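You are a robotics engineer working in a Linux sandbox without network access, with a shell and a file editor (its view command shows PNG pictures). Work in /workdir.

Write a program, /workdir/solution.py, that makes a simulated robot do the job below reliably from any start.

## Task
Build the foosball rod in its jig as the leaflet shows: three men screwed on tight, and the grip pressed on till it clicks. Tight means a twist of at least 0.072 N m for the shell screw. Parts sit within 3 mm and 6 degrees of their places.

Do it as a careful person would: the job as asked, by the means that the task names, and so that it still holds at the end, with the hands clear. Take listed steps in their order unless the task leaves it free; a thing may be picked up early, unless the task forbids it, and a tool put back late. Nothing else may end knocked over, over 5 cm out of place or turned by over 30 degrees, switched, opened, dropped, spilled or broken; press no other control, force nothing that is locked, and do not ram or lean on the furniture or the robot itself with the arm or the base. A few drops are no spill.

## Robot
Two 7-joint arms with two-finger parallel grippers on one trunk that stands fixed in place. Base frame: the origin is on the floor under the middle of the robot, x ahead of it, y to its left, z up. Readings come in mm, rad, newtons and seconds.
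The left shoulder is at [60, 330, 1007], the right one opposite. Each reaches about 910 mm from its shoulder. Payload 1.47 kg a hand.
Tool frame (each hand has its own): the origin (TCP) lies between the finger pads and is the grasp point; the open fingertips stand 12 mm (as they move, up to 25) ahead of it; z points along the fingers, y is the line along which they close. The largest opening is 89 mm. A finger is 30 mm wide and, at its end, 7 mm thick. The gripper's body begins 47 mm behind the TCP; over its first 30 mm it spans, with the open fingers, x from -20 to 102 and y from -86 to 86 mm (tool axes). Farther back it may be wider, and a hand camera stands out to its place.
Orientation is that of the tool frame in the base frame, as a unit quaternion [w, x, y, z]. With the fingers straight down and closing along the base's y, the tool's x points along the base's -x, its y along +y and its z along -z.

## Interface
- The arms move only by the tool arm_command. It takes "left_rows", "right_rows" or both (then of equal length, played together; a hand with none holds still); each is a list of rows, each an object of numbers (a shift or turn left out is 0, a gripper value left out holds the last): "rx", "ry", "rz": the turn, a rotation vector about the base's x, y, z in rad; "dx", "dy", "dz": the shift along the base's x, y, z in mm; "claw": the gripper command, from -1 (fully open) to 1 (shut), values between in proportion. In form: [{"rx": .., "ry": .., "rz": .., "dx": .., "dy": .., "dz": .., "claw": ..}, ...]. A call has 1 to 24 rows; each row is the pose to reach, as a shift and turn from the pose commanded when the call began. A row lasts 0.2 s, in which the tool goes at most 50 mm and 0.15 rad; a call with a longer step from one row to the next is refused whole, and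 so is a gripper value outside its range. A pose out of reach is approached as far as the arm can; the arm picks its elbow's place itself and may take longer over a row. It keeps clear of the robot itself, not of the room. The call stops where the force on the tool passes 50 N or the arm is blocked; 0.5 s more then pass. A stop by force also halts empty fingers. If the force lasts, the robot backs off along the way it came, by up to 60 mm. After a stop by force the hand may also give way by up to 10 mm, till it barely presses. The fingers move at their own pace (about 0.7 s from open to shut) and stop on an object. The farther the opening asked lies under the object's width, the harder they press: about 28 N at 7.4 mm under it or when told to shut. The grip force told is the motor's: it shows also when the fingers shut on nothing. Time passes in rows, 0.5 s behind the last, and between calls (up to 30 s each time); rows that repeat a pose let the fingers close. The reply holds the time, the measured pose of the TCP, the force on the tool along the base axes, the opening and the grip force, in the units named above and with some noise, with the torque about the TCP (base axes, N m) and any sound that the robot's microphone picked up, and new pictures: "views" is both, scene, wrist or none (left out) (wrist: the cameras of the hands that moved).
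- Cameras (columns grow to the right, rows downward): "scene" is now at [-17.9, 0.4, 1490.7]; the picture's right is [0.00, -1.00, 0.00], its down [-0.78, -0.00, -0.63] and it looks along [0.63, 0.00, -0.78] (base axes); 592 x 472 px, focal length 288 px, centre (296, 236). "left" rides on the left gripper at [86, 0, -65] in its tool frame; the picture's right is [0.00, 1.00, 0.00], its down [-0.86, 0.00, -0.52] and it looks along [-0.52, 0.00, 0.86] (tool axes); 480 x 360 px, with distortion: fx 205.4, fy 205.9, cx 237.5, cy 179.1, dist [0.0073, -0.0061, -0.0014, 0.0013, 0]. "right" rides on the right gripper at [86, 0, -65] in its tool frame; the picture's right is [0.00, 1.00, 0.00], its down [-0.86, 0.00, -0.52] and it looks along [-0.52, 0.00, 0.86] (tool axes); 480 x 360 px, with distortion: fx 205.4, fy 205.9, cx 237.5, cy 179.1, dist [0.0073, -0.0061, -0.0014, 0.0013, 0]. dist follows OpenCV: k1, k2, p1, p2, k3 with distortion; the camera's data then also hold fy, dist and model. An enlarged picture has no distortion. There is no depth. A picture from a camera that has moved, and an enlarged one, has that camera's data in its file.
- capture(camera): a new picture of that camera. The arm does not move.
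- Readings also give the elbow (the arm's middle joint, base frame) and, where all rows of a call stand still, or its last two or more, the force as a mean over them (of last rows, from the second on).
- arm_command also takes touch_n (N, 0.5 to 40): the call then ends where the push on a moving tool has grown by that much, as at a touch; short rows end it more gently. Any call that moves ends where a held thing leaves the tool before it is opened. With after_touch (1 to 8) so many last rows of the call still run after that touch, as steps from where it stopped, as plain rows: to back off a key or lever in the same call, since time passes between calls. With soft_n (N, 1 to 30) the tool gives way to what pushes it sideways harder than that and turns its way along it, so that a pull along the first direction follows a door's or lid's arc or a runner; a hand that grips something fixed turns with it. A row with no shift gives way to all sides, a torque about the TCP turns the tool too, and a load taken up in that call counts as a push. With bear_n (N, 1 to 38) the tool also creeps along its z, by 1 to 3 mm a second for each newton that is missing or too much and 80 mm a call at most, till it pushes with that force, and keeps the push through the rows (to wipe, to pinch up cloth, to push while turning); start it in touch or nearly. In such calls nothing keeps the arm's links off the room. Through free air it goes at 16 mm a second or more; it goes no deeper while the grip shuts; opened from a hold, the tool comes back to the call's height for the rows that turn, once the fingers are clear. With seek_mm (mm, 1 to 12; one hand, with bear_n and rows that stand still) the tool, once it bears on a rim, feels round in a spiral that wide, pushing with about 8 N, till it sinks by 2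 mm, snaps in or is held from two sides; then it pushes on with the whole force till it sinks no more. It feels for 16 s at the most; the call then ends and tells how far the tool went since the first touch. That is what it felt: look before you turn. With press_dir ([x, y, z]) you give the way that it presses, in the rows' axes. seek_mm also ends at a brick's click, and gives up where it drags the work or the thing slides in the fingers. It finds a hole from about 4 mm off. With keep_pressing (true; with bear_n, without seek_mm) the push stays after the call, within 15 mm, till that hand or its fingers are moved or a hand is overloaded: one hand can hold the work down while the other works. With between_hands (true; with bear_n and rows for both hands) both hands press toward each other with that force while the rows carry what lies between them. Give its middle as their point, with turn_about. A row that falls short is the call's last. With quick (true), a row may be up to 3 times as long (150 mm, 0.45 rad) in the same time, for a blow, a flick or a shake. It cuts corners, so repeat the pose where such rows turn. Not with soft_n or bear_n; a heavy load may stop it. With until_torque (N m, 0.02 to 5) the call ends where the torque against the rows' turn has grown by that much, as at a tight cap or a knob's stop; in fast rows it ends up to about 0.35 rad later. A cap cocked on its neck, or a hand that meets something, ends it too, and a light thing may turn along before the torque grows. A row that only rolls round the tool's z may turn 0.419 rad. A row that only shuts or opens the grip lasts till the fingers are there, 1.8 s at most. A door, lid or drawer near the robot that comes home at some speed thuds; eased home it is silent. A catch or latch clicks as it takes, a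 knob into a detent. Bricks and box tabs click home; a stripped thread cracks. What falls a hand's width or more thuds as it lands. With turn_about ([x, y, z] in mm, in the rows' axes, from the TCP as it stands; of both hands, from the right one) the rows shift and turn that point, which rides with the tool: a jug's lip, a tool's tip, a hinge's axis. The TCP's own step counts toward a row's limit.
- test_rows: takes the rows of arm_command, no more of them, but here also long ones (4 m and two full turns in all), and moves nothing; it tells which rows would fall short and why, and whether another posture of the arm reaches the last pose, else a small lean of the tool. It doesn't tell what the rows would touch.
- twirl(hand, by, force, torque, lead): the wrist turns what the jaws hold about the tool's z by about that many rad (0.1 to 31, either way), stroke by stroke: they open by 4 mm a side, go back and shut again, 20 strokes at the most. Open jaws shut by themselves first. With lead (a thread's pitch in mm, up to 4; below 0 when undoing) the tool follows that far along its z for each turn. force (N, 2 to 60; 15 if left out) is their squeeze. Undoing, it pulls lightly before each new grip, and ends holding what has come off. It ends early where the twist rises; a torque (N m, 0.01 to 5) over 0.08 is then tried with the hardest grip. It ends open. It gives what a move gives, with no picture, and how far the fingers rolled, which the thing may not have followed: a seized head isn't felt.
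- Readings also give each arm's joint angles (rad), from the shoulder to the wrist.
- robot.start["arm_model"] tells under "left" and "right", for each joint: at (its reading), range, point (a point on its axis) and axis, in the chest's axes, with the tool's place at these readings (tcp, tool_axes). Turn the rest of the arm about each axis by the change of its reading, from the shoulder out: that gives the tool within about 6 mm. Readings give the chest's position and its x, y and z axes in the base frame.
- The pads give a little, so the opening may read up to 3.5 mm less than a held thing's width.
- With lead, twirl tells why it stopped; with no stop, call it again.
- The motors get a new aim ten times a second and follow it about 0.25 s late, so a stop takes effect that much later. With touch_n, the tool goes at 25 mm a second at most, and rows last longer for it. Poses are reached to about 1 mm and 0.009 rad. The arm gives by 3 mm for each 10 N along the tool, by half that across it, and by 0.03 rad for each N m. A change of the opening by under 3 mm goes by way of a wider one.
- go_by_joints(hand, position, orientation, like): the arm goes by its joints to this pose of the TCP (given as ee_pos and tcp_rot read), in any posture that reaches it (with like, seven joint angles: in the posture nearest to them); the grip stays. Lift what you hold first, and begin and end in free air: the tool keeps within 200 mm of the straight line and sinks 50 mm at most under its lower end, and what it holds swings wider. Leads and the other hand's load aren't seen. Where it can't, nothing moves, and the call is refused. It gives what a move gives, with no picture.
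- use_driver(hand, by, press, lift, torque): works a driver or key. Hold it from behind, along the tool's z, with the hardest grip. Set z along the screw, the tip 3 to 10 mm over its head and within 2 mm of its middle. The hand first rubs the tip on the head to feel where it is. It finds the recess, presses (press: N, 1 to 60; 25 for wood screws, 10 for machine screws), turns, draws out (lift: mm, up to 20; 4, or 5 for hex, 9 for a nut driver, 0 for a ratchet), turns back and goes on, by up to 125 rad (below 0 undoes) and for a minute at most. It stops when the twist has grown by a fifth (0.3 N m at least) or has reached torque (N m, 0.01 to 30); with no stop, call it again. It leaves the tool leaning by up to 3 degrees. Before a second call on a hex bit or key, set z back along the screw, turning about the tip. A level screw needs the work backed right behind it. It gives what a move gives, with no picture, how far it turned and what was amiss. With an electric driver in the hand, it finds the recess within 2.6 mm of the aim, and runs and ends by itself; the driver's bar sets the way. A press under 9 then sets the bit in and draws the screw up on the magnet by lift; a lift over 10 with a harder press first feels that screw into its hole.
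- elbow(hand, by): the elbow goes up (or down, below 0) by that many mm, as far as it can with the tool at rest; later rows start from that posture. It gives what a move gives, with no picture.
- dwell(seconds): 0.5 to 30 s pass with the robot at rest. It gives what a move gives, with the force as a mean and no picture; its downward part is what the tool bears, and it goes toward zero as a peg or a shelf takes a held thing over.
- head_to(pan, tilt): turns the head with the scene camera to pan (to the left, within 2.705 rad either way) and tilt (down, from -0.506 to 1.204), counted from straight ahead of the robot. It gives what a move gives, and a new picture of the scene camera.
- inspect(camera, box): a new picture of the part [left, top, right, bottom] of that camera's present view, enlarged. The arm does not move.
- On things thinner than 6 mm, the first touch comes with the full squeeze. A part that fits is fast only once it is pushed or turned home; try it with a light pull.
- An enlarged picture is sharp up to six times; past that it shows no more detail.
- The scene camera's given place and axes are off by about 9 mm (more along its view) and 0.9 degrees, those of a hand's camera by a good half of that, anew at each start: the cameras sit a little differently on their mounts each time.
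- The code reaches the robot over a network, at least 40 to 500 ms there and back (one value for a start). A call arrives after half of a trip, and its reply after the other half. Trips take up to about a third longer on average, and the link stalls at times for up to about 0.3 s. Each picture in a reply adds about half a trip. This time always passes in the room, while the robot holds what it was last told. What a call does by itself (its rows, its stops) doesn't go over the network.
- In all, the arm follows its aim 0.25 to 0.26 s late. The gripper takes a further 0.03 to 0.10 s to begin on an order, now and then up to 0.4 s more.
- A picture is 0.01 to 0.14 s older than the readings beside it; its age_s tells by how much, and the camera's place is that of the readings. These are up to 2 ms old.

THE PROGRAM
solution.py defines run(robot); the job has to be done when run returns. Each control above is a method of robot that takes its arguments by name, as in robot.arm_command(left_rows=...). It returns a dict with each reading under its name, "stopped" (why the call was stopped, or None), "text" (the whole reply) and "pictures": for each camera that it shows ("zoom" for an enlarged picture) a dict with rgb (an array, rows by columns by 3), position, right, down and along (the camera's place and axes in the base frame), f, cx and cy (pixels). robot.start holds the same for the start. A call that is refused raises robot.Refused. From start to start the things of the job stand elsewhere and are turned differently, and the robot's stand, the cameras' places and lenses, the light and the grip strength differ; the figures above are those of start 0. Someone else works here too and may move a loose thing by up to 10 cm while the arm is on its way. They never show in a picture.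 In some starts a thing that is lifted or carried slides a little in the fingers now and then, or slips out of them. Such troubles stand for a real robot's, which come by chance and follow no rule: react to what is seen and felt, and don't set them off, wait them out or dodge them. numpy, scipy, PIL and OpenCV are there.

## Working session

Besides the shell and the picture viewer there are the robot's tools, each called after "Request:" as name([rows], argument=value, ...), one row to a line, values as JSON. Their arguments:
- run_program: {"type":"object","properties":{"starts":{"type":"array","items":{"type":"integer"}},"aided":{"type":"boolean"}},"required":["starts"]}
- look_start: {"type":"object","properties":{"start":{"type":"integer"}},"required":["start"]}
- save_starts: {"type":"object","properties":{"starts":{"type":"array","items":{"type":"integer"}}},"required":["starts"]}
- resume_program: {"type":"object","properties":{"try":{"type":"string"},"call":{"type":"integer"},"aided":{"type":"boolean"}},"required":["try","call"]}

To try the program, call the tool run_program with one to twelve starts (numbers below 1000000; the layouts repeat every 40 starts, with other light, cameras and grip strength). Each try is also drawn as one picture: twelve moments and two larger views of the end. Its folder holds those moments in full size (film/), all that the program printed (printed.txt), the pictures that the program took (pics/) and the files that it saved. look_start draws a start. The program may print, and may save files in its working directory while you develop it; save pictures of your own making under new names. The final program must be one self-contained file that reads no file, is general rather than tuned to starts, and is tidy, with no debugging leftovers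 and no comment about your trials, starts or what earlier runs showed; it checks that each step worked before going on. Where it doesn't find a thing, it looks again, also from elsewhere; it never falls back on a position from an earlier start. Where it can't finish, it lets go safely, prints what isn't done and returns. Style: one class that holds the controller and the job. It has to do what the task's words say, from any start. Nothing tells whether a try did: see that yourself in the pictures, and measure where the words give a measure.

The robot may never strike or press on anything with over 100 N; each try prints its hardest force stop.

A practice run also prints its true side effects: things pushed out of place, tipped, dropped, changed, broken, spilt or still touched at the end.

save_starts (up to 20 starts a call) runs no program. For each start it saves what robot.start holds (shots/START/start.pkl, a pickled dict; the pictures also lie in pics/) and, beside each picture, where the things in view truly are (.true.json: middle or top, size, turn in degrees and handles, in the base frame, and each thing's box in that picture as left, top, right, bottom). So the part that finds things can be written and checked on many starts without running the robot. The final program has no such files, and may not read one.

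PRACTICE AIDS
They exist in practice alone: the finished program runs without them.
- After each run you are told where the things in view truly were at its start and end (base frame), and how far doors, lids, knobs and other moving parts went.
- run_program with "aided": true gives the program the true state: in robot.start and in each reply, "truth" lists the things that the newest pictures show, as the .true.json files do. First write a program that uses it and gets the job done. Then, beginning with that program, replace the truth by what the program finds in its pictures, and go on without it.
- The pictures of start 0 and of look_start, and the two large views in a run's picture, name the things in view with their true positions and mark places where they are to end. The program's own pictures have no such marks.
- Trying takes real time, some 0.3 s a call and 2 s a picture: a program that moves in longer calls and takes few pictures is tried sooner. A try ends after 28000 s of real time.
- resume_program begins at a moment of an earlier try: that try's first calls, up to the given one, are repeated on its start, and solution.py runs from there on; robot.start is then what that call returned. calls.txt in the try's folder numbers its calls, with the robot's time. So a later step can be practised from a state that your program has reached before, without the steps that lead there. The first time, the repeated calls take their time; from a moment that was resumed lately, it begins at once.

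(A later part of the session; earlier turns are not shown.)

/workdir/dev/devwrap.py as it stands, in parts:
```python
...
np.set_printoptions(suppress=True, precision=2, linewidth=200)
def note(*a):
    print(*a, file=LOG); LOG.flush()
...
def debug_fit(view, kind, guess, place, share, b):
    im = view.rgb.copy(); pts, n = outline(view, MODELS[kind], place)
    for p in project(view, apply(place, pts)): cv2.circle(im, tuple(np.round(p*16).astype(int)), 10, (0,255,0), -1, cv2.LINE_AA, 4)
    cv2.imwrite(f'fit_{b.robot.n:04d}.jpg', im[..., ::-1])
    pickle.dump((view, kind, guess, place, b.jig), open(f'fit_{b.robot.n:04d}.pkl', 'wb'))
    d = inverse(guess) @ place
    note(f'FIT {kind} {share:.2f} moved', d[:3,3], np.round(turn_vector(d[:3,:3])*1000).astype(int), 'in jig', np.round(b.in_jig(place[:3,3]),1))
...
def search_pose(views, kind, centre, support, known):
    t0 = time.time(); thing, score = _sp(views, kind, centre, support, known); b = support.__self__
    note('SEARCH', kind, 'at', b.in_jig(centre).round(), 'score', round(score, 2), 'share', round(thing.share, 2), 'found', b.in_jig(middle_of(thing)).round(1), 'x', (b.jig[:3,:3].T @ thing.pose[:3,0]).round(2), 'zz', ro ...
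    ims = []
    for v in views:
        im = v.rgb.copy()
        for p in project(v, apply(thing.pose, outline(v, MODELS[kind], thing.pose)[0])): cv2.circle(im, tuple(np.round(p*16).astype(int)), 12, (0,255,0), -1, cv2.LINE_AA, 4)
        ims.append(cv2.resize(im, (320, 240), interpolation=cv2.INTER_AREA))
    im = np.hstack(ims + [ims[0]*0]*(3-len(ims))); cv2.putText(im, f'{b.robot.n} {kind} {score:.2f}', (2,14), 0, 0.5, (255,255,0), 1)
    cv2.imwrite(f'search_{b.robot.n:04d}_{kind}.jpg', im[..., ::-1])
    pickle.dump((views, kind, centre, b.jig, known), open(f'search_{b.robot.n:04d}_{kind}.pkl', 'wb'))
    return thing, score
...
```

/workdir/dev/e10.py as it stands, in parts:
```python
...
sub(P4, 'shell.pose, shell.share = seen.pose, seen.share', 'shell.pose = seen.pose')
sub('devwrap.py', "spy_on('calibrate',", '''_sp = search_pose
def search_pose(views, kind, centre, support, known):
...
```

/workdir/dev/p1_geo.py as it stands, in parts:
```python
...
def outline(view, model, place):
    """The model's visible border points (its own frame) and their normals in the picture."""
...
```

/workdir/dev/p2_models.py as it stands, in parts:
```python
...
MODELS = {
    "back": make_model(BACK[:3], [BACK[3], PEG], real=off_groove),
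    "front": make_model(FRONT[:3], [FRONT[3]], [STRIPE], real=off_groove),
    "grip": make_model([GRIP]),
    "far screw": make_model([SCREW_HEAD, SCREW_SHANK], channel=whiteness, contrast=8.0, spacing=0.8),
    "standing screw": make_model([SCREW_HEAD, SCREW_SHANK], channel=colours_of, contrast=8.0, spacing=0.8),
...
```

```bash
cd /workdir/dev; mkdir -p bak/s5; cp p1_geo.py p2_models.py p3_core.py p4_job.py devwrap.py bak/s5/; python3 - <<'E'
s=open('devwrap.py').read()
s=s.replace("def note(*a):","def _model(kind):\n    m = MODELS[kind]\n    return m[0] if kind == 'driver' else m\ndef note(*a):",1)
s=s.replace("outline(view, MODELS[kind], place)","outline(view, _model(kind), place)").replace("outline(v, MODELS[kind], thing.pose)","outline(v, _model(kind), thing.pose)")
open('devwrap.py','w').write(s)
E
grep -n "MODELS" devwrap.py; cat p1_geo.py
```

```text
7:    m = MODELS[kind]
"""Builds the foosball rod: back shells, rod, front shells, screws, grip.

Lengths are in mm, angles in rad. A pose is a 4 x 4 matrix in the base frame.
"""
from functools import lru_cache, partial
from itertools import chain, islice, product
from types import SimpleNamespace as Record

import cv2
import numpy as np
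from numpy.lib.stride_tricks import sliding_window_view
from scipy.optimize import least_squares
from scipy.spatial import ConvexHull, cKDTree
from scipy.spatial.transform import Rotation

# ------------------------------------------------------------------ geometry

UP = np.array([0.0, 0.0, 1.0])


def turn(vector):
    return cv2.Rodrigues(np.array(vector, float))[0]


def turn_vector(matrix):
    return Rotation.from_matrix(matrix).as_rotvec()


def pose(position=(0, 0, 0), rotation=np.eye(3)):
    matrix = np.eye(4)
    matrix[:3, :3], matrix[:3, 3] = rotation, position
    return matrix


def flat(position, yaw):
    return pose(position, turn(UP * yaw))


def shifted(matrix, shift):
    return pose(matrix[:3, 3] + shift, matrix[:3, :3])


def all_shifted(poses, shift):
    return {name: shifted(matrix, shift) for name, matrix in poses.items()}


def inverse(matrix):
    return pose(-matrix[:3, :3].T @ matrix[:3, 3], matrix[:3, :3].T)


def apply(matrix, points):
    return np.asarray(points, float) @ matrix[:3, :3].T + matrix[:3, 3]


def yaw_of(matrix):
    return np.arctan2(matrix[1, 0], matrix[0, 0])


def unit(vector):
    return np.asarray(vector, float) / max(np.linalg.norm(vector), 1e-9)


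def wrap(angle):
    return (angle + np.pi) % (2 * np.pi) - np.pi


def swing(a, b):
    """The smallest turn, as a vector, that takes direction a to direction b."""
    axis = np.array([a[1] * b[2] - a[2] * b[1], a[2] * b[0] - a[0] * b[2], a[0] * b[1] - a[1] * b[0]])
    return unit(axis) * np.arctan2(np.linalg.norm(axis), np.dot(a, b))


def tool_axes(heading, lean=(0, 0, 0)):
    """Fingers down, the camera's side toward heading, then leaned by a turn."""
    return turn(lean) @ turn(UP * heading) @ np.diag([1.0, -1.0, -1.0])


def heading_and_lean(rotation):
    lean = swing(-UP, rotation[:3, 2])
    return yaw_of(turn(-lean) @ rotation[:3, :3]), lean


def gap(a, b):
    """How far two poses lie apart; a turn counts as at an arm of 100 mm."""
    return np.linalg.norm(np.r_[a[:3, 3] - b[:3, 3], 100 * turn_vector(a[:3, :3] @ b[:3, :3].T)])


def corners(x, y, z):
    return np.array([(a, b, c) for a in x for b in y for c in z], float)


def grown(body, margin):
    """A convex body made wider in plan."""
    return (body[:, None] + corners((-margin, margin), (-margin, margin), [0])).reshape(-1, 3)


def ring(radius, count=16, phase=0.0):
    angles = phase + np.arange(count) * 2 * np.pi / count
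    return radius * np.c_[np.cos(angles), np.sin(angles)]


def lathe(profile, count=16, phase=0.0):
    """Points of a body round the x axis, from pairs of (x, radius)."""
    return np.vstack([np.c_[np.full(count, x), ring(r, count, phase)] for x, r in profile])


# ------------------------------------------------------------------- cameras

def make_view(picture, mount_error=np.zeros(6)):
    """A picture with its camera, the camera's mounting error taken out."""
    axes = np.array([picture["right"], picture["down"], picture["along"]]).T
    axes = Rotation.from_matrix(axes).as_matrix()
    return Record(
        picture=picture, rgb=picture["rgb"], hidden=[],
        position=np.array(picture["position"], float) + axes @ mount_error[:3],
        axes=axes @ turn(mount_error[3:]),
        f=np.array([picture["f"], picture.get("fy", picture["f"])]),
        centre=np.array([picture["cx"], picture["cy"]]) - 0.5,
        dist=np.array(picture.get("dist", np.zeros(5)), float))


def distortion(view, xy):
    k1, k2, p1, p2, _ = view.dist
    x, y = xy[..., 0], xy[..., 1]
    r2 = np.minimum(x * x + y * y, 3.0)
    radial = k1 * r2 + k2 * r2 * r2
    return np.stack([x * radial + 2 * p1 * x * y + p2 * (r2 + 2 * x * x),
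                     y * radial + p1 * (r2 + 2 * y * y) + 2 * p2 * x * y], -1)


def project(view, points):
    local = (np.asarray(points, float) - view.position) @ view.axes
    xy = local[..., :2] / np.maximum(local[..., 2:], 1.0)
    if view.dist.any():
        xy = xy + distortion(view, xy)
    return xy * view.f + view.centre


def ray(view, pixel):
    seen = xy = (np.asarray(pixel, float) - view.centre) / view.f
    for _ in range(3):
        xy = seen - distortion(view, xy)
    return np.concatenate([xy, np.ones_like(xy[..., :1])], -1) @ view.axes.T


def at_height(view, pixel, z):
    direction = ray(view, pixel)
    return view.position + direction * ((z - view.position[2]) / direction[..., 2:])


def in_picture(view, pixels, margin=2):
    size = np.array(view.rgb.shape[1::-1])
    return np.all((pixels >= margin) & (pixels <= size - 1 - margin), -1)


def pixels_per_mm(view, point):
    return view.f[0] / max((np.asarray(point) - view.position) @ view.axes[:, 2], 1.0)


def sample(image, pixels):
    pixels = np.clip(pixels, -1e4, 1e4).astype(np.float32)
    return cv2.remap(image, pixels[..., 0], pixels[..., 1], cv2.INTER_LINEAR,
                     borderMode=cv2.BORDER_REPLICATE)


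def plan_grid(frame, half, step):
    """Points on a frame's xy plane: x grows with the columns, y with the rows."""
    x, y = (np.arange(-round(h / step), round(h / step) + 1) * step for h in half)
    x, y = np.meshgrid(x, y)
    return apply(frame, np.stack([x, y, np.zeros_like(x)], -1))


def plan_picture(views, grid):
    """The views' colours on a grid of points, and where any view sees them."""
    colours = np.zeros(grid.shape, np.float32)
    seen = np.zeros(grid.shape[:2], bool)
    for view in views:
        pixels = project(view, grid)
        shown = in_picture(view, pixels, 0) & ~seen
        if view.hidden:
            shown &= sample(silhouette(view, view.hidden), pixels) == 0
        colours[shown] = sample(view.rgb, pixels)[shown]
        seen |= shown
    return colours, seen


def in_front(view, body):
    """The part of a convex body that lies well in front of the camera."""
    depth = (body - view.position) @ view.axes[:, 2] - 30
    far, near = body[depth > 0, None], body[depth <= 0]
    share = depth[depth > 0, None] / (depth[depth > 0, None] - depth[depth <= 0])
    return np.vstack([far[:, 0], (far + share[..., None] * (near - far)).reshape(-1, 3)])


def silhouette(view, bodies):
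    """The pixels that convex bodies cover."""
    mask = np.zeros(view.rgb.shape[:2], np.uint8)
    for body in bodies:
        pixels = project(view, in_front(view, body))
        if len(pixels):
            cv2.fillConvexPoly(mask, cv2.convexHull(np.round(pixels * 8).astype(np.int32)), 255, shift=3)
    return mask


def disc(radius):
    return cv2.getStructuringElement(cv2.MORPH_ELLIPSE, (round(radius) * 2 + 1,) * 2)


def middle_scale(view, z):
    """Pixels per mm in the middle of a picture of a level surface."""
    return pixels_per_mm(view, at_height(view, np.array(view.rgb.shape[1::-1]) / 2, z))


def redness(rgb):
    """High on the red plastic, also under glare; near zero on wood, steel and table."""
    rgb = rgb.astype(np.float32)
    return rgb[..., 0] - 2 * rgb[..., 1] + rgb[..., 2]


def colours_of(rgb):
    return 60 * np.log(rgb.astype(np.float32) + 30)


def tints_of(rgb):
    """The colours with most of their brightness taken out, so that shadow and glare count little."""
    colours = 60 * np.log(rgb.astype(np.float32) + 10)
    return colours - 0.85 * colours.mean(-1, keepdims=True)


def hues_of(rgb):
    """The colours with none of their brightness, so that the bright streaks on steel do not count."""
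    rgb = rgb.astype(np.float32) + 8
    return 60 * np.log(rgb[..., :1] / rgb[..., 1:])


def whiteness(rgb):
    """High on steel and paper, low on all that is coloured or dark; on a logarithmic scale."""
    return 60 * np.log(rgb.min(-1).astype(np.float32) + 15)


def red_map(rgb, scale):
    """1 on the red parts, their stripes and holes included; 0 elsewhere."""
    red, green, blue = np.moveaxis(rgb.astype(np.float32), 2, 0)
    image = np.clip(redness(rgb) / (0.12 * red + 8) - 0.6, 0, 1) * (green - blue < 0.22 * red)
    return cv2.morphologyEx(cv2.morphologyEx(image, cv2.MORPH_OPEN, disc(0.8 * scale)), cv2.MORPH_CLOSE, disc(4.5 * scale))


def steel_map(rgb, scale):
    """1 on narrow things that are greyer than the wood, plastic or table round them; 0 elsewhere."""
    rgb = cv2.GaussianBlur(rgb.astype(np.float32), (0, 0), 0.5 * scale) + 8
    tint = np.log(rgb[..., 2] / rgb[..., 0])
    warm, cool = (cv2.morphologyEx(tint, way, disc(6.5 * scale)) for way in (cv2.MORPH_OPEN, cv2.MORPH_CLOSE))
    greyer = np.maximum((tint - warm) / np.maximum(-warm, 0.5) * (warm < -0.35),
                        (cool - tint) / np.maximum(cool, 0.5) * (cool > 0.1))
    return np.clip(4 * greyer - 0.6, 0, 1) * (tint < 0.35) * (tint > -0.9)


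def orange_map(rgb, scale):
    """1 on the orange ends of the screwdriver's handle; 0 elsewhere."""
    rgb = cv2.GaussianBlur(rgb.astype(np.float32), (0, 0), 0.7 * scale)
    red, green, blue = np.moveaxis(rgb, 2, 0)
    orange = (red > 1.55 * green) & (green - blue > 0.21 * red) & (red > 0.8 * np.median(rgb.max(2)))
    orange = cv2.morphologyEx(orange.astype(np.float32), cv2.MORPH_OPEN, disc(2 * scale))
    return cv2.morphologyEx(orange, cv2.MORPH_CLOSE, disc(4 * scale))


def rubber_map(rgb, scale):
    """1 on the dark grey between the orange ends of the screwdriver's handle; 0 elsewhere."""
    near = cv2.distanceTransform((orange_map(rgb, scale) == 0).astype(np.uint8), cv2.DIST_L2, 3) < 50 * scale
    rgb = cv2.GaussianBlur(rgb.astype(np.float32), (0, 0), 0.7 * scale)
    red, _, blue = np.moveaxis(rgb, 2, 0)
    grey = near & (red < 2 * blue + 8) & (blue < 1.2 * red + 2) & (red < 1.3 * np.median(rgb.max(2)))
    grey = cv2.morphologyEx(grey.astype(np.float32), cv2.MORPH_OPEN, disc(2 * scale))
    return cv2.morphologyEx(grey, cv2.MORPH_CLOSE, disc(4 * scale))


def peak_offset(before, at, after):
    return 0.5 * (before - after) / np.minimum(before - 2 * at + after, -1e-6)


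# --------------------------------------------------------------- outline fit

def edge_points(solid, pixels, spacing):
    """Points along a closed chain of corners, with their outward normals."""
    points, normals = [], []
    middle = pixels.mean(0)
    for i in range(len(solid)):
        j = (i + 1) % len(solid)
        along = pixels[j] - pixels[i]
        length = np.linalg.norm(along)
        if length < 0.3 * spacing:
            continue
        normal = np.array([along[1], -along[0]]) / length
        normal *= np.sign(normal @ (pixels[i] - middle))
        count = int(min(max(1, round(length / spacing)), 80))
        share = (np.arange(count)[:, None] + 0.5) / count
        points.append(solid[i] + share * (solid[j] - solid[i]))
        normals.append(np.tile(normal, (count, 1)))
    if not points:
        return np.zeros((0, 3)), np.zeros((0, 2))
    return np.vstack(points), np.vstack(normals)


def depth_inside(hull, pixels):
    """How far each pixel lies inside a convex polygon (below 0 outside)."""
    along = np.roll(hull, -1, 0) - hull
    normals = np.c_[along[:, 1], -along[:, 0]]
    normals /= np.maximum(np.linalg.norm(normals, axis=1, keepdims=True), 1e-9)
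    normals *= np.sign(((hull - hull.mean(0)) * normals).sum(1, keepdims=True))
    return ((hull * normals).sum(1) - pixels @ normals.T).min(1)


def outline(view, model, place):
    """The model's visible border points (its own frame) and their normals in the picture."""
    scale = pixels_per_mm(view, place[:3, 3])
    spacing = max(model.spacing * scale, 2.0)
    hulls = []
    for part in model.parts + model.covers:
        pixels = project(view, apply(place, part))
        order = cv2.convexHull(pixels.astype(np.float32), returnPoints=False)[:, 0]
        hulls.append((part[order], pixels[order]))
    points, normals = [], []
    for i, (solid, hull) in enumerate(hulls[:len(model.parts)]):
        found, normal = edge_points(solid, hull, spacing)
        pixels = project(view, apply(place, found))
        keep = model.real(found)
        for j, (_, other) in enumerate(hulls):
            if j != i and len(other) > 2:
                keep &= depth_inside(other, pixels + normal * 0.8 * scale) < -0.3 * scale
        points.append(found[keep])
        normals.append(normal[keep])
    for mark in model.marks:
        if (view.position - apply(place, mark[0])) @ place[:3, 2] > 0:
            found, normal = edge_points(mark, project(view, apply(place, mark)), spacing / 2)
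            points.append(found)
            normals.append(-normal)
    points, normals = np.vstack(points), np.vstack(normals)
    pixels = project(view, apply(place, points))
    keep = in_picture(view, pixels, 3)
    if view.hidden and len(points):
        keep &= sample(silhouette(view, view.hidden), pixels[None])[0] == 0
    return points[keep], normals[keep]


def find_edges(image, pixels, normals, reach, least):
    """Along each normal: the offset of the steepest fall of the image, and whether it is clear."""
    steps = np.arange(-int(reach) - 2, int(reach) + 3, dtype=float)
    profiles = sample(image, pixels[:, None] + steps[None, :, None] * normals[:, None])
    fall = (profiles[:, :-2] - profiles[:, 2:]).reshape(len(pixels), len(steps) - 2, -1)
    fall = fall[..., 0] if fall.shape[2] == 1 else np.linalg.norm(fall, axis=2)
    steps = steps[1:-1]
    best = 1 + np.argmax((fall * (1 - 0.4 * np.abs(steps) / steps[-1]))[:, 1:-1], 1)
    before, at, after = (fall[np.arange(len(best)), best + k] for k in (-1, 0, 1))
    clear = (at > least) & (at >= 0.9 * np.maximum(before, after))
    return steps[best] + np.clip(peak_offset(before, at, after), -1, 1), clear


def fit_outline(views, model, guess, freedom, reaches=(4, 2, 1, 0.7)):
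    """Fits a model's pose to its borders in the views; of a list of models, that of the best.

    freedom is the guess's uncertainty along and about the model's own axes.
    Gives the pose and the share of the border that was found where it belongs.
    """
    if isinstance(model, list):
        return max((fit_outline(views, shape, guess, freedom, reaches) for shape in model), key=lambda fit: fit[1])
    images = [cv2.GaussianBlur(model.channel(view.rgb), (0, 0), 1.0) for view in views]
    freedom, change = np.asarray(freedom, float), np.zeros(6)

    def placed(values):
        return guess @ pose(values[:3] * freedom[:3], turn(values[3:] * freedom[3:]))

    share = 0.0
    for reach in reaches:
        place, matches, total = placed(change), [], 0
        for view, image in zip(views, images):
            points, normals = outline(view, model, place)
            if not len(points):
                continue
            scale = pixels_per_mm(view, place[:3, 3])
            pixels = project(view, apply(place, points))
            offsets, clear = find_edges(image, pixels, normals, max(reach * scale, 2), model.contrast)
            targets = pixels + offsets[:, None] * normals
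            matches.append((view, points[clear], normals[clear], targets[clear], scale))
            total += len(points)
        if sum(len(match[1]) for match in matches) < 10:
            return place, 0.0

        def misses(values):
            return np.concatenate([
                ((project(view, apply(placed(values), points)) - targets) * normals).sum(1) / scale
                for view, points, normals, targets, scale in matches])

        for _ in range(4):
            miss = misses(change)
            slope = np.array([(misses(change + 1e-3 * e) - miss) / 1e-3 for e in np.eye(6)]).T
            weight = 1 / (1 + (miss / (0.25 * reach)) ** 2) / 0.4 ** 2
            change -= np.linalg.solve(slope.T @ (slope * weight[:, None]) + np.eye(6),
                                      slope.T @ (miss * weight) + change)
        grain = max(1 / match[4] for match in matches)
        share = np.sum(np.abs(misses(change)) < model.slack + 0.5 * grain) / total
    return placed(change), share
```

```bash
cd /workdir/dev; cat p2_models.py
```

```text
# ------------------------------------------------------- the jig and its parts
# The jig's frame: the origin is on the plate under the rod's axis, at the
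# middle nest; x points from the men's feet to their heads, y to the rod's stop.

USUAL_HEIGHT = 760.0  # of the plate above the floor; only a first guess for the search
PLATE_THICK = 18.0
NESTS = (-190.0, 0.0, 190.0)
LABELS = np.array([(-87.0, y, 0.0) for y in NESTS])
LABEL_SIZE = (11.0, 26.0)
BOLTS = [*product((-81, 44), (-95, 95), [0]), (-149, 86, -5), (-149, 194, -5), (121, -200, -14), (121, 200, -14)]
STOP_FACE = 451.4
SHELL_THICK = 12.4
HOLE = np.array([-19.0, 0.0, SHELL_THICK])
NEST_CORNER = np.array([23.0, 16.0, -SHELL_THICK])  # the corner of a back shell that enters its nest first
NEST_TILT = np.array([-0.11, 0.065, 0.0])
PECKS = [np.vstack([(0, 0), ring(*circle)]) for circle in ((0, 1), (1.3, 5), (1.3, 5, np.pi), (2.6, 10))]  # round the aim
ROD_LENGTH, ROD_RADIUS = 900.0, 8.0
ROD_ON_REST = np.array([121.0, 0.0, 2.0])
GRIP_LENGTH, GRIP_WIDTH, GRIP_DEPTH = 110.0, 31.0, 60.0
SCREW_LENGTH, HEAD_HEIGHT, HEAD_RADIUS, SHANK_RADIUS = 26.0, 4.0, 4.5, 2.5
TWIST = 0.13  # N m; well over the 0.072 that counts as tight
WIND_UP = 1.2  # N m for each rad that the hand gives while the screw stands still
TABLE = ((-213.0, 330.0), (-625.0, 625.0))
FIXTURES = [  # x range, y range, top
    ((-94, 61), (-250, 250), 0.0),  # the plate
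    ((-25, 25), (250, 470), 0.0),  # its arm
    ((-25, 25), (451, 470), 30.0),  # the stop
    ((111, 131), (-282, 282), -14.5),  # the rod's rest
    ((102, 140), (258, 282), 6.0),
    ((102, 140), (-282, -258), 6.0),
    ((-164, -134), (78, 202), -5.0),  # the screw holder
] + [((-36, 28), (y + a, y + b), 3.5) for y in NESTS for a, b in ((-23.5, -16.5), (16.5, 23.5))]
NAMES = {"back": "back shell", "front": "front shell", "rod": "rod", "screw": "screw", "grip": "grip",
         "driver": "screwdriver"}
KIT = {"back": 3, "front": 3, "grip": 1, "driver": 1, "screw": 3}
SHELLS = ("back", "front")
ATTEMPTS, SWEEPS = 10, 6


def half_man(side):
    """The convex pieces of a shell: torso, head, legs and the black foot.

    The origin is on the rod's axis, x points to the head, z from back to front.
    """
    rim = []
    for inset, z in ((0.0, 0.0), (0.0, SHELL_THICK - 0.5), (0.5, SHELL_THICK)):
        for x, y, radius, quarter in ((18.0, 11.05, 5.0, 0), (-27.0, 13.05, 3.0, 1)):
            for angle in (quarter + np.linspace(0, 1, 4)) * np.pi / 2:
                a, b = x + (radius - inset) * np.cos(angle), y + (radius - inset) * np.sin(angle)
                rim += [(a, b, z), (a, -b, z)]
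    head = np.vstack([np.c_[ring(11.1 * np.cos(a), 24) + (32.4, 0), np.full(24, 10.5 * np.sin(a))]
                      for a in np.linspace(0, 1.4, 7)])
    legs = np.vstack([corners([-30], (-10.1, 10.1), (0, 5.3)), corners([-62], (-7.6, 7.6), (0, 5.3))])
    foot = corners((-77, -62), (-11, 11), (0, 6.5))
    return [part * (1, 1, side) for part in (np.array(rim), head, legs, foot)]


def make_model(parts, covers=(), marks=(), real=None, channel=redness, contrast=7.0, spacing=1.5, slack=0.4):
    """parts give the outline, covers only hide it, marks are light patches on the upper face."""
    return Record(parts=list(parts), covers=list(covers), marks=list(marks), channel=channel,
                  contrast=contrast, spacing=spacing, slack=slack,
                  real=real or (lambda points: np.ones(len(points), bool)))


def off_groove(points):
    return (np.abs(points[:, 0]) > 9.5) | (np.abs(points[:, 2]) > 9.5)


def filled(points, step=3.0):
    """A cloud that covers the surface of a convex body."""
    hull = ConvexHull(points)
    cloud = []
    for a, b, c in points[hull.simplices]:
        count = int(max(np.linalg.norm(b - a), np.linalg.norm(c - a), np.linalg.norm(c - b)) / step) + 1
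        i, j = np.nonzero(np.add.outer(np.arange(count + 1), np.arange(count + 1)) <= count)
        cloud.append(a + np.outer(i / count, b - a) + np.outer(j / count, c - a))
    cloud = np.vstack(cloud)
    return cloud[np.unique(np.round(cloud / step * 1.5), axis=0, return_index=True)[1]]


FRONT, BACK = half_man(1), half_man(-1)
STRIPE = np.array([(x, y, SHELL_THICK + 0.1) for x, y in ((0.9, -14.6), (8.1, -14.6), (8.1, 14.6), (0.9, 14.6))])
PEG = np.vstack([np.c_[ring(2.5, 8) + (16, 0), np.full(8, z)] for z in (0, 6)])
OCTAGON = GRIP_WIDTH / 2 / np.cos(np.pi / 8)
GRIP = lathe([(-55, OCTAGON - 2), (-53, OCTAGON), (53, OCTAGON), (55, OCTAGON - 2)], 8, np.pi / 8)
SCREW_HEAD = lathe([(22, HEAD_RADIUS), (24.7, HEAD_RADIUS), (26, 3.4)])
SCREW_SHANK = lathe([(0, 2.0), (0.6, SHANK_RADIUS), (22, SHANK_RADIUS)])
ROD = lathe([(-450, ROD_RADIUS), (450, ROD_RADIUS)], 12)
BUMPER = lathe([(415, 11.5), (440, 11.5)], 24)
DRIVER_TIP, HANDLE_WIDTH = np.array([103.0, 0.0, 0.0]), 32.0
BLADE_END = [(88, 3), (99, 2.5), (103, 0.6)]
DRIVER = [lathe([(-102, 6), (-100, 12), (-96, 15.5), (-90, 16.6), (-60, 16.6), (-42, 15.8), (-20, 12.6)], 24),
          lathe([(-20, 12.6), (-9, 13.8), (-4, 12.6), (-1, 9.5), (0, 5)], 24),
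          lathe([(0, 3), *BLADE_END], 12)]
BODIES = {"back": BACK + [PEG], "front": FRONT, "grip": [GRIP], "screw": [SCREW_HEAD, SCREW_SHANK],
          "rod": [ROD, BUMPER], "driver": DRIVER}
NOT_RED = {**BODIES, "back": BACK[3:], "front": [FRONT[3], STRIPE], "grip": []}
CLOUDS = {kind: np.vstack([filled(part, 6.0 if kind == "rod" else 3.0) for part in parts])
          for kind, parts in BODIES.items()}
FIXTURE_BODIES = [corners(x, y, (-PLATE_THICK, top)) for x, y, top in FIXTURES]
FIXTURE_MARKS = ([label + corners((-7, 7), (-15, 15), [0]) for label in LABELS]
                 + [bolt + np.c_[ring(4.5, 8), np.ones(8)] for bolt in BOLTS])
FIXTURE_CLOUD = np.vstack([filled(body, 5.0) for body in FIXTURE_BODIES])
LEAFLET = np.array([(x, y, z) for x, z in ((0, 0), (145, 0), (145, 268)) for y in (-213, 213)], float)
LEAFLET_CLOUD = filled(LEAFLET, 9.0)
MODELS = {
    "back": make_model(BACK[:3], [BACK[3], PEG], real=off_groove),
    "front": make_model(FRONT[:3], [FRONT[3]], [STRIPE], real=off_groove),
    "grip": make_model([GRIP]),
    "far screw": make_model([SCREW_HEAD, SCREW_SHANK], channel=whiteness, contrast=8.0, spacing=0.8),
    "standing screw": make_model([SCREW_HEAD, SCREW_SHANK], channel=colours_of, contrast=8.0, spacing=0.8),
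    "screw": make_model([SCREW_HEAD, SCREW_SHANK * (1, 0.88, 0.88)], channel=tints_of, contrast=3.0, spacing=0.8),
    "shank": make_model([SCREW_SHANK], [SCREW_HEAD], channel=colours_of, contrast=8.0, spacing=0.8),
    "driver": [make_model([part * (1, girth, girth) for part in DRIVER], channel=colours_of, contrast=6.0, slack=1.0)
               for girth in (1.0, 0.93)],  # the handle is not quite round
    "blade": make_model([lathe([(55, 3), *BLADE_END], 16)], [lathe([(0, 3), (55, 3)], 16)],
                        channel=colours_of, contrast=2.5, spacing=0.8),
    "rod end": make_model([lathe([(-450, 7), (-449, ROD_RADIUS), (-400, ROD_RADIUS)], 24)],
                          [lathe([(-400, ROD_RADIUS), (-300, ROD_RADIUS)], 24)], channel=hues_of, contrast=2.5),
    "bumper": make_model([BUMPER, lathe([(440, ROD_RADIUS), (449, ROD_RADIUS), (450, 7)], 24)],
                         [lathe([(300, ROD_RADIUS), (415, ROD_RADIUS)], 24)], channel=colours_of, contrast=6.0),
}
IN_HAND = {  # the model that shows how a thing sits in the fingers, how freely and how far it may have moved
    "screw": ("shank", (0.5, 0.6, 0.8, 0.001, 0.03, 0.03), 4),
    "driver": ("driver", (0.7, 0.8, 2.0, 0.001, 0.03, 0.015), 4),
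    **{kind: (kind, (3, 0.3, 2, 0.005, 0.1, 0.005), 8) for kind in ("back", "front", "grip")},
}
SEARCH = {  # the maps that show a thing, each with the thing's points on it; the search's step, pitches and rolls
    "screw": ([(steel_map, np.vstack([lathe([(x, 1.0) for x in range(1, 22, 3)], 2), lathe([(24, 3.0)], 6)]))],
              1.5, (-np.pi / 2, -1.05, -0.75, -0.4, -0.09, 0.5, np.pi / 2), [0]),
    "grip": ([(red_map, filled(GRIP * 0.92, 13))], 3.0, (0, 0.35, 0.7), (0, np.pi / 8)),
    "driver": ([(orange_map, lathe([(-97, 7), (-92, 10)], 6)), (orange_map, lathe([(-14, 8), (-7, 8)], 6)),
                (rubber_map, lathe([(x, 11) for x in (-72, -58, -44)], 6))], 3.5, (-0.45, -0.2, 0.05, 0.3), [0]),
    **{kind: ([(red_map, np.vstack([filled(part, 10) for part in BODIES[kind][:3]]))],
              3.0, (-0.35, 0, 0.35), np.arange(4) * np.pi / 2) for kind in SHELLS},
}
STANDING = turn((0, -np.pi / 2, 0))
DRIVER_IN_HAND = pose((-55.9, 0, 28.2), turn((0, np.pi + 0.27, 0)))


def make_thing(kind, place, share=1.0, stray=False, done=False):
    """share tells how much of its outline shows; a stray one has turned up where it was not before."""
    return Record(kind=kind, pose=place, share=share, stray=stray, sure=True, done=done)


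def laid(kind, rotation):
    """The pose in which a thing, so turned, touches the plane z = 0."""
    return pose(-UP * (CLOUDS[kind] @ rotation[2]).min(), rotation)


RESTING = {"screw": pose(UP * 1.7, turn((0, -0.11, 0))), "driver": laid("driver", turn((0, 0.07, 0))),
           **{kind: laid(kind, np.eye(3)) for kind in (*SHELLS, "grip")}}


def middle_of(thing):
    return apply(thing.pose, CLOUDS[thing.kind].mean(0))


def is_standing(thing):
    return thing.kind == "screw" and thing.pose[2, 0] > 0.95


def upper_roll(thing):
    """The turn about a thing's length that takes its z to the side that faces up."""
    roll = np.arctan2(-thing.pose[2, 1], thing.pose[2, 2])
    return np.round(roll / (np.pi / 2)) * np.pi / 2 if thing.kind in SHELLS else roll


def is_overturned(thing):
    return thing.kind in SHELLS and upper_roll(thing) != 0


def resting(thing):
    """How a thing would rest on the plane z = 0, with the side up that is up now."""
    if is_overturned(thing):
        return laid(thing.kind, turn((-upper_roll(thing), 0, 0)))
    return laid("screw", STANDING) if is_standing(thing) else RESTING[thing.kind]


def toppling(shell):
    """A pose on the plane z = 0, within reach of an overturned shell's, from which it falls right side up."""
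    if np.cos(upper_roll(shell)) < -0.5:
        return pose((-49, 0, 0)) @ laid(shell.kind, turn((0, -1.2, 0)))
    return laid(shell.kind, turn((-0.85 * np.sign(upper_roll(shell)), 0, 0)))


def level_freedom(thing, shift):
    """How freely the pose of a thing is fitted that may have slid and turned on its floor."""
    return (0.2, shift, shift, 0.001, 0.001, 0.001) if is_standing(thing) else (shift, shift, 0.2, 0.003, 0.003, 0.1)


def rolled_up(thing):
    """A thing's pose, with its z near the top if it is round."""
    roll = 0 if thing.kind in SHELLS else np.round(upper_roll(thing) / (np.pi / 4)) * np.pi / 4
    return thing.pose @ pose(rotation=turn((roll, 0, 0)))


def come_to_rest(thing, floor):
    """The pose near a thing's in which it lies or stands on a level floor."""
    level = flat((0, 0, floor), yaw_of(thing.pose)) @ resting(thing)
    return shifted(level, (middle_of(thing) - middle_of(make_thing(thing.kind, level))) * (1, 1, 0))


# ------------------------------------------------------------------- the robot

HANDS = ("left", "right")
SIDE = {"left": 1.0, "right": -1.0}
CAMERAS = HANDS + ("scene",)
SHOULDER = {hand: np.array([60.0, 330.0 * SIDE[hand], 1007.0]) for hand in HANDS}
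PARKING = {hand: np.array([300.0, 560.0 * SIDE[hand], 1060.0]) for hand in HANDS}
FULL_OPENING = 89.0
SWING_SAG = 50.0
DRAG_LEANS = ((0, 0), (0, 10), (0.3, 14), (0.5, 14), (0.6, 14), (0.7, 14))  # pitch, and the offset on the fingertip
FINGER_MARGIN = np.array([[-1.0], [1.0]])
WRIST_BACK, WRIST_ASIDE, ARM_REACH = 247.0, 76.0, 637.0


def make_row(start, goal, opening=None):
    values = np.r_[goal[:3, 3] - start[:3, 3], turn_vector(goal[:3, :3] @ start[:3, :3].T)]
    row = dict(zip(("dx", "dy", "dz", "rx", "ry", "rz"), values.tolist()))
    if opening is not None:
        row["claw"] = float(1 - 2 * opening / FULL_OPENING)
    return row


def finger_reach(opening):
    """How far the fingertips stand ahead of the TCP."""
    return np.interp(opening, [0, 16, 32, 45, 60, 75, 89], [24.6, 25.3, 24.8, 23.7, 21.3, 17.5, 12.4])


def finger_boxes(opening):
    """Low and high corners of the boxes that hold the fingers, in the tool's frame."""
    tip, inner = finger_reach(opening), opening / 2
    boxes = []
    for width, thick, start, end in ((15, 7, 0, 38), (9, 13, 8, 38), (12, 24, 34, 75)):
        for side in (-1, 1):
            y = sorted((side * inner, side * (inner + thick)))
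            boxes.append(((-width, y[0], tip - end), (width, y[1], tip - start)))
    return np.array(boxes, float)


@lru_cache
def hand_boxes(opening):
    body = [((-22, -60, -80), (22, 60, -40)), ((-45, -45, -260), (45, 45, -75)),
            ((20, -45, -110), (110, 45, -47))]
    return np.concatenate([finger_boxes(opening), body])


def box_corners(box):
    return corners(*np.transpose(box))


@lru_cache
def hand_corners(opening):
    """The corners of the hand's boxes, those of the two fingertips first."""
    return np.vstack([box_corners(box) for box in hand_boxes(opening)])


def tree_of(points):
    return cKDTree(points, balanced_tree=False, compact_nodes=False)


def box_clearance(boxes, points):
    """The least distance from the points to the boxes; below 0 where one is inside."""
    if not len(points):
        return 99.0
    beyond = np.maximum(boxes[:, None, 0] - points, points - boxes[:, None, 1])
    return float((np.linalg.norm(np.maximum(beyond, 0), axis=2) + np.minimum(beyond.max(2), 0)).min())


# ---------------------------------------------------------------- recognition

def find_label(view, frame, window, step):
    """The pixel at the middle of the FOOT label that lies near the frame's origin, or None."""
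    half = np.array(LABEL_SIZE) / 2
    size, rim = np.round(2 * half[::-1] / step).astype(int), int(round(1.5 / step))
    pattern = np.zeros(size + 2 * rim, np.float32)
    pattern[rim:-rim, rim:-rim] = 1
    matches = []
    for height in np.arange(-(window // 8), window // 8 + 1) * 6:
        grid = plan_grid(shifted(frame, UP * height), half + window + 3, step)
        colours, seen = plan_picture([view], grid)
        white = cv2.morphologyEx(colours.min(2), cv2.MORPH_CLOSE, np.ones((rim * 3 // 4 * 2 + 1,) * 2, np.uint8))
        _, score, _, (column, row) = cv2.minMaxLoc(cv2.matchTemplate(white, pattern, cv2.TM_CCOEFF_NORMED))
        if seen[row:row + pattern.shape[0], column:column + pattern.shape[1]].all():
            matches.append((score, grid[0, 0], white, column + rim, row + rim))
    if not matches or max(match[0] for match in matches) < 0.65:
        return None
    _, origin, white, column, row = max(matches, key=lambda match: match[0])

    def edge(profile, guess):
        """Where the profile falls fastest near the guess."""
        fall = -np.gradient(cv2.GaussianBlur(profile[None], (0, 0), 1.0)[0])
        low = max(guess - rim + 1, 1)
        k = low + int(np.argmax(fall[low:min(guess + rim - 1, len(fall) - 1)]))
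        return step * (k + np.clip(peak_offset(*fall[k - 1:k + 2]), -1, 1))
< truncated lines 297-307 >
...rned_patterns(pattern, count, span=2 * np.pi):
    """A square pattern turned about its middle, with each turn's angle."""
    middle = (pattern.shape[0] - 1) / 2
    for angle in (np.arange(count) - count // 2) * span / count:
        matrix = cv2.getRotationMatrix2D((middle, middle), -np.degrees(angle), 1.0)
        yield angle, cv2.warpAffine(pattern, matrix, pattern.shape)


def best_matches(image, pattern, count, span=2 * np.pi):
    """For each pixel the best score of the turned pattern there, and that turn."""
    best, angles = np.full(image.shape, -np.inf, np.float32), np.zeros(image.shape)
    for angle, turned in turned_patterns(pattern, count, span):
        score = cv2.filter2D(image, -1, turned, borderType=cv2.BORDER_CONSTANT)
        angles[score > best] = angle
        best = np.maximum(best, score)
    return best, angles


def footprint(parts, radius, step, margin, holes=()):
    """A pattern that sums to 1 on the parts' plan and counts a margin round it against it."""
    size = int(radius / step)
    mask = np.zeros((2 * size + 1, 2 * size + 1), np.uint8)
    for value, bodies in ((1, parts), (0, holes)):
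        for body in bodies:
            hull = cv2.convexHull(np.round((body[:, :2] / step + size) * 16).astype(np.int32))
            cv2.fillConvexPoly(mask, hull, value, shift=4)
    around = cv2.dilate(mask, np.ones((3, 3), np.uint8), iterations=round(margin / step)) - mask
    return (mask / mask.sum() - 0.5 * around / around.sum()).astype(np.float32)


def find_jig(view, height):
    """A first pose of the jig, from its wooden outline in the scene picture."""
    step = 4.0
    grid = plan_grid(flat((650, 0, height), 0), (500, 900), step)
    colours, _ = plan_picture([view], grid)
    red, green, blue = np.moveaxis(colours, 2, 0)
    wood = ((green > 1.25 * blue) & (red > green) & (red < 1.7 * green) & (green > 50)).astype(np.float32)
    pattern = footprint([corners(x, y, [0]) for x, y, _ in FIXTURES[:2]], 500, step, 16)
    score, angles = best_matches(wood, pattern, 41, 1.2)
    best = np.unravel_index(np.argmax(score), score.shape)
    return flat(grid[best], angles[best]) if score[best] > 0.45 else None


def has_stripe(views, place):
    points = apply(place, corners((3, 4.5, 6), np.linspace(-10, 10, 6), [SHELL_THICK]))
    beside = apply(place, corners((-9, -6), np.linspace(-10, 10, 6), [SHELL_THICK]))
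    stripe, seen = plan_picture(views, points[None])
    face, face_seen = plan_picture(views, beside[None])
    if not (seen.any() and face_seen.any()):
        return False
    return bool(np.median(stripe[seen][:, 1]) > 1.2 * np.median(face[face_seen][:, 1]) + 15
                and np.median(redness(stripe)[seen]) < 0.5 * np.median(redness(face)[face_seen]))


def find_red_parts(views, frame, half, support):
    """The shells and grips that lie round a frame's origin; support gives the height under a point."""
    step = 2.0
    grid = plan_grid(shifted(frame, UP * 8), half, step)
    colours, _ = plan_picture(views, grid)
    red = np.clip((redness(colours) - 15) / 25, 0, 1) * (colours[..., 1] - colours[..., 2] < 0.22 * colours[..., 0])
    red = red.astype(np.float32)
    guesses = []
    for shape, parts in (("shell", BACK[:3]), ("grip", [GRIP])):
        score, angles = best_matches(red, footprint(parts, 76, step, 8), 36)
        peaks = (score > 0.5) & (score == cv2.dilate(score, np.ones((9, 9), np.uint8)))
        guesses += [(score[i], shape, grid[i], angles[i] + yaw_of(frame)) for i in zip(*np.nonzero(peaks))]
    found = []
    for _, shape, point, yaw in sorted(guesses, key=lambda guess: -guess[0])[:40]:
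        body = apply(flat(point, yaw), (-5, 0, 0))
        if any(thing.share > 0.8 and thing.tree.query(body)[0] < 14 for thing in found):
            continue
        showing = [view for view in views if in_picture(view, project(view, point), -20)]
        for kind in ("grip",) if shape == "grip" else ("back", "front"):
            middle = support(point) + (SHELL_THICK if shape == "shell" else GRIP_WIDTH) / 2
            start = at_height(showing[0], project(showing[0], point), middle) if showing else point
            place, share = fit_outline(showing, MODELS[kind], flat((*start[:2], support(point)), yaw) @ RESTING[kind],
                                       (10, 10, 0.1, 0.001, 0.001, 0.2), (7, 4, 2, 1))
            if share > 0.5 and (kind == "grip" or has_stripe(showing, flat(
                    (*place[:2, 3], support(point)), yaw_of(place))) == (kind == "front")):
                found.append(Record(kind=kind, pose=place, share=share, tree=cKDTree(apply(place, CLOUDS[kind]))))
    things = []
    for thing in sorted(found, key=lambda thing: -thing.share):
        core = apply(thing.pose, [(x, 0, 0) for x in (-40, -20, 0, 20)])
        if all(np.sum(other.tree.query(core)[0] < 16) < 2 for other in things):
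            things.append(thing)
    return [make_thing(thing.kind, thing.pose) for thing in things]


def bore_contrast(view, end):
    """How much darker a grip's end is within than at its rim: near 0 on the closed end, 0.2 or more on the bore."""
    red = cv2.GaussianBlur(np.log(view.rgb[..., 0] + 10.0), (0, 0), 1.5)
    rim, core = (sample(red, project(view, apply(end, lathe([(0, radius) for radius in radii], 24)))[None])
                 for radii in ((10.8, 12), (2, 4, 6)))
    return np.median(rim) - np.percentile(core, 20)


def bodies_of(kind, place):
    return [apply(place, body) for body in BODIES[kind]]


def find_screws(views, frame, half, support, known):
    """The screws that stand round a frame's origin, the likeliest first; known are the bodies of other things."""
    found = []
    for view in views:
        scale = middle_scale(view, frame[2, 3])
        white = cv2.GaussianBlur(whiteness(view.rgb), (0, 0), 0.5 * scale)
        wide, narrow = disc(7 * scale), disc(2 * scale)
        relief = cv2.morphologyEx(cv2.morphologyEx(white, cv2.MORPH_CLOSE, narrow), cv2.MORPH_TOPHAT, wide)
        bright = (relief > np.maximum(22, 0.5 * cv2.dilate(relief, narrow))).astype(np.uint8)
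        bright[silhouette(view, view.hidden + known) > 0] = 0
        _, labels, stats, middles = cv2.connectedComponentsWithStats(bright)
        areas = stats[:, cv2.CC_STAT_AREA] / scale ** 2
        for label in np.nonzero((areas > 30) & (areas < 320))[0]:
            point, blob = at_height(view, middles[label], frame[2, 3] + 10), labels == label
            if np.any(np.abs(apply(inverse(frame), point)[:2]) > half):
                continue
            mask = blob.astype(np.uint8)
            around = cv2.dilate(mask, wide) > cv2.dilate(mask, narrow)
            red, _, blue = view.rgb[blob].mean(0)
            if red < 1.6 * blue and np.percentile(white[around], 80) < np.median(white[blob]) - 25:
                guess = pose(at_height(view, middles[label], support(point) + 16) - UP * 16, STANDING)
                place, _ = fit_outline([view], MODELS["far screw"], guess, (0.01, 1.5, 1.5, 0.001, 0.001, 0.001), (1.5, 1))
                cover = silhouette(view, bodies_of("screw", place)) > 0
                found.append((np.sum(cover & blob) / np.sum(cover | blob), place))
    return [make_thing("screw", place) for overlap, place in sorted(found, key=lambda fit: -fit[0]) if overlap > 0.4]


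def off_table(views, grid, size):
    """Where a patch of at least this many cells lacks the table's tint."""
    colours, seen = plan_picture(views, grid)
    tint = np.log((colours[..., 2] + 8) / (colours[..., 0] + 8))
    odd = seen & (tint < 0.4 * np.percentile(tint[seen], 70))
    return cv2.morphologyEx(odd.astype(np.uint8), cv2.MORPH_OPEN, np.ones((size, size), np.uint8)) > 0


def find_leaflet(views, table):
    """The pose of the leaflet's stand behind the rod's rest, from its lower edge, or None."""
    grid = plan_grid(table @ pose((246, 0, 0)), (84, 450), 3.0)
    paper = off_table(views, grid, 7)
    rows = max(np.split(np.arange(len(paper)), np.nonzero(paper.sum(1) < 8)[0]), key=len)[1:]
    if len(rows) < 100:
        return None
    edge = apply(inverse(table), grid[rows, paper[rows].argmax(1)])
    inner = edge[len(edge) // 5:-len(edge) // 5]
    slope, offset = np.polyfit(inner[:, 1], inner[:, 0], 1)
    along = edge[edge[:, 0] < offset + slope * edge[:, 1] + 12, 1]
    half = LEAFLET[:, 1].max() / np.hypot(1, slope)
    y = along.max() - half if slope > 0 else along.min() + half
    return table @ flat((offset + slope * y, y, 0), -np.arctan(slope))


def find_rod(views, jig):
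    """A rough pose of the rod, which is the one long streak of steel on the table; or None."""
    step, lengthwise = 3.0, flat((0, 0, 0), np.pi / 2)
    grid = plan_grid(jig @ pose((np.mean(TABLE[0]), 0, 6)), np.ptp(TABLE, axis=1) / 2, step)
    colours, _ = plan_picture(views, grid)
    steel = off_table(views, grid, 1) & (colours[..., 2] > 0.65 * colours[..., 0])
    score, angles = best_matches(steel.astype(np.float32), footprint([apply(lengthwise, ROD)], 470, step, 9), 121, 0.8)
    best = np.unravel_index(np.argmax(score), score.shape)
    return flat(grid[best], yaw_of(jig) + angles[best]) @ lengthwise if score[best] > 0.4 else None


def find_drivers(views, frame, half, support):
    """The screwdriver, told by its handle's orange ends and dark middle; a list of one or none."""
    step, turns = 3.0, 72
    grid = plan_grid(shifted(frame, UP * 20), half, step)
    colours, seen = plan_picture(views, grid)
    red, green, blue = np.moveaxis(colours, 2, 0)
    orange = (red > 1.55 * green) & (red > 2 * blue) & (green - blue > 0.12 * red)
    dark = off_table(views, grid, 1) & (colours.max(2) < np.median(colours.max(2)[seen])) & (red < 1.7 * blue)
    ends, middle = ([corners(x, (-y, y), [0]) for x, y in spans]
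                    for spans in ([((-49, -35), 13), ((27, 49), 12)], [((-31, 22), 14)]))
    scores = np.array([[cv2.filter2D(mask.astype(np.float32), -1, turned)
                        for _, turned in turned_patterns(footprint(parts, 63, step, 9), turns)]
                       for mask, parts in ((orange, ends), (dark, middle))])
    score = np.sqrt(np.maximum(scores, 0).prod(0))
    index, row, column = np.unravel_index(np.argmax(score), score.shape)
    point, yaw = grid[row, column], 2 * np.pi * index / turns + yaw_of(frame)
    fits = [fit_outline(views, MODELS["driver"], flat((*point[:2], support(point)), way) @ pose((51, 0, 0)) @ RESTING["driver"],
                        (8, 8, 0.1, 0.001, 0.001, 0.1), (8, 4, 2, 1)) for way in (yaw, yaw + np.pi)]
    place, share = max(fits, key=lambda fit: fit[1])
    return [make_thing("driver", place)] if score.max() > 0.25 and share > 0.5 else []


def find_patches(views, kind, frame, half, known):
    """Points round a frame's origin where stuff of a kind shows that no known body explains; the largest first."""
    layers, step, _, _ = SEARCH[kind]
    peaks = []
    for view in views:
        scale = middle_scale(view, frame[2, 3])
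        image = np.max([stuff(view.rgb, scale) for stuff, _ in layers], 0)
        image = cv2.morphologyEx(image, cv2.MORPH_OPEN, disc(scale))
        image[cv2.dilate(silhouette(view, view.hidden + known), disc(2 * scale)) > 0] = 0
        density = cv2.GaussianBlur(image, (0, 0), 4 * step * scale, borderType=cv2.BORDER_CONSTANT)
        for row, column in np.argwhere((density > 0.15) & (density == cv2.dilate(density, disc(4)))):
            peaks.append((density[row, column], at_height(view, (column, row), frame[2, 3] + PLATE_THICK)))
    return [point for _, point in sorted(peaks, key=lambda peak: -peak[0])
            if np.all(np.abs(apply(inverse(frame), point)[:2]) < half)]


def search_pose(views, kind, centre, support, known):
    """The thing of a kind, lying anyhow near a point, that fits several views best; and how well, up to 2."""
    layers, step, pitches, rolls = SEARCH[kind]
    cloud, span = np.vstack([points for _, points in layers]), 16
    middle = cloud.mean(0)
    rim = int(np.linalg.norm(cloud - middle, axis=1).max() / step) + 1
    axis = np.arange(-rim - span, rim + span + 1) * step
    grid = centre + np.stack(np.meshgrid(axis, axis, axis, indexing="ij"), -1)
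    images, fits = {stuff: [] for stuff, _ in layers}, []
    for stuff, view in product(images, views):
        scale = pixels_per_mm(view, centre)
        image = cv2.GaussianBlur(stuff(view.rgb, scale), (0, 0), 0.4 * step * scale)
        image[silhouette(view, view.hidden + known) > 0] = 0.3
        image[[0, -1]] = image[:, [0, -1]] = 0.3
        images[stuff].append(image)

    def shown(stuff, places):
        seen = np.mean([sample(image, project(view, places)) for view, image in zip(views, images[stuff])], 0)
        return seen * (places[..., 2] > support(places) - 2)

    def fit(guess, freedom, bonus=0.0):
        reaches = np.array([3, 2, 1, 0.5, 0.25]) * step + 0.3
        thing = make_thing(kind, *fit_outline(views, MODELS[kind], guess, freedom, reaches), stray=True)
        thing.pose = rolled_up(thing)
        match = np.mean([shown(stuff, apply(thing.pose, points[None])).mean() for stuff, points in layers])
        fits.append((thing, thing.share + match + bonus - 0.1 * is_overturned(thing)))

    volumes = {stuff: sliding_window_view(shown(stuff, grid.reshape(len(axis), -1, 3)).reshape(grid.shape[:3]),
                                          (2 * span + 1,) * 3) for stuff in images}
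    for roll in rolls:
        guesses = []
        for yaw, pitch in product(np.arange(36) * np.pi / 18, pitches):
            rotation, score = turn(UP * yaw) @ turn((0, pitch, 0)) @ turn((roll, 0, 0)), 1.0
            for stuff, points in layers:
                cells = np.round((points - middle) @ rotation.T / step).astype(int) + rim
                score = score * sum(volumes[stuff][tuple(cell)] for cell in cells)
            best = np.unravel_index(np.argmax(score), score.shape)
            guesses.append((score[best], pose(grid[tuple(np.add(best, rim))] - rotation @ middle, rotation)))
        for _ in range(4 if len(rolls) > 1 else 8):
            guess = max(guesses, key=lambda guess: guess[0])[1]
            guesses = [other for other in guesses if other[1][:3, 0] @ guess[:3, 0] < 0.96]
            fit(guess, [2 * step] * 3 + [0.4, 0.25, 0.2])
    for found, _ in list(fits) if kind in ("screw", "driver") else []:
        fit(come_to_rest(found, support(middle_of(found))), level_freedom(found, 3.0), 0.15 if kind == "screw" else 0.08)
    return max(fits, key=lambda fit: fit[1])


def find_clutter(views, table, known):
    """Points of whatever else lies on the table."""
    height = 32.0
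    grid = plan_grid(table @ pose((*np.mean(TABLE, 1), height / 2)), np.ptp(TABLE, axis=1) / 2 - 12, 3.0)
    hidden = [grown(body, 5) for body in known]
    points = grid[off_table([Record(**{**vars(view), "hidden": hidden}) for view in views], grid, 4)]
    return np.vstack([points + UP * z for z in (-height / 4, height / 8, height / 2)])
```

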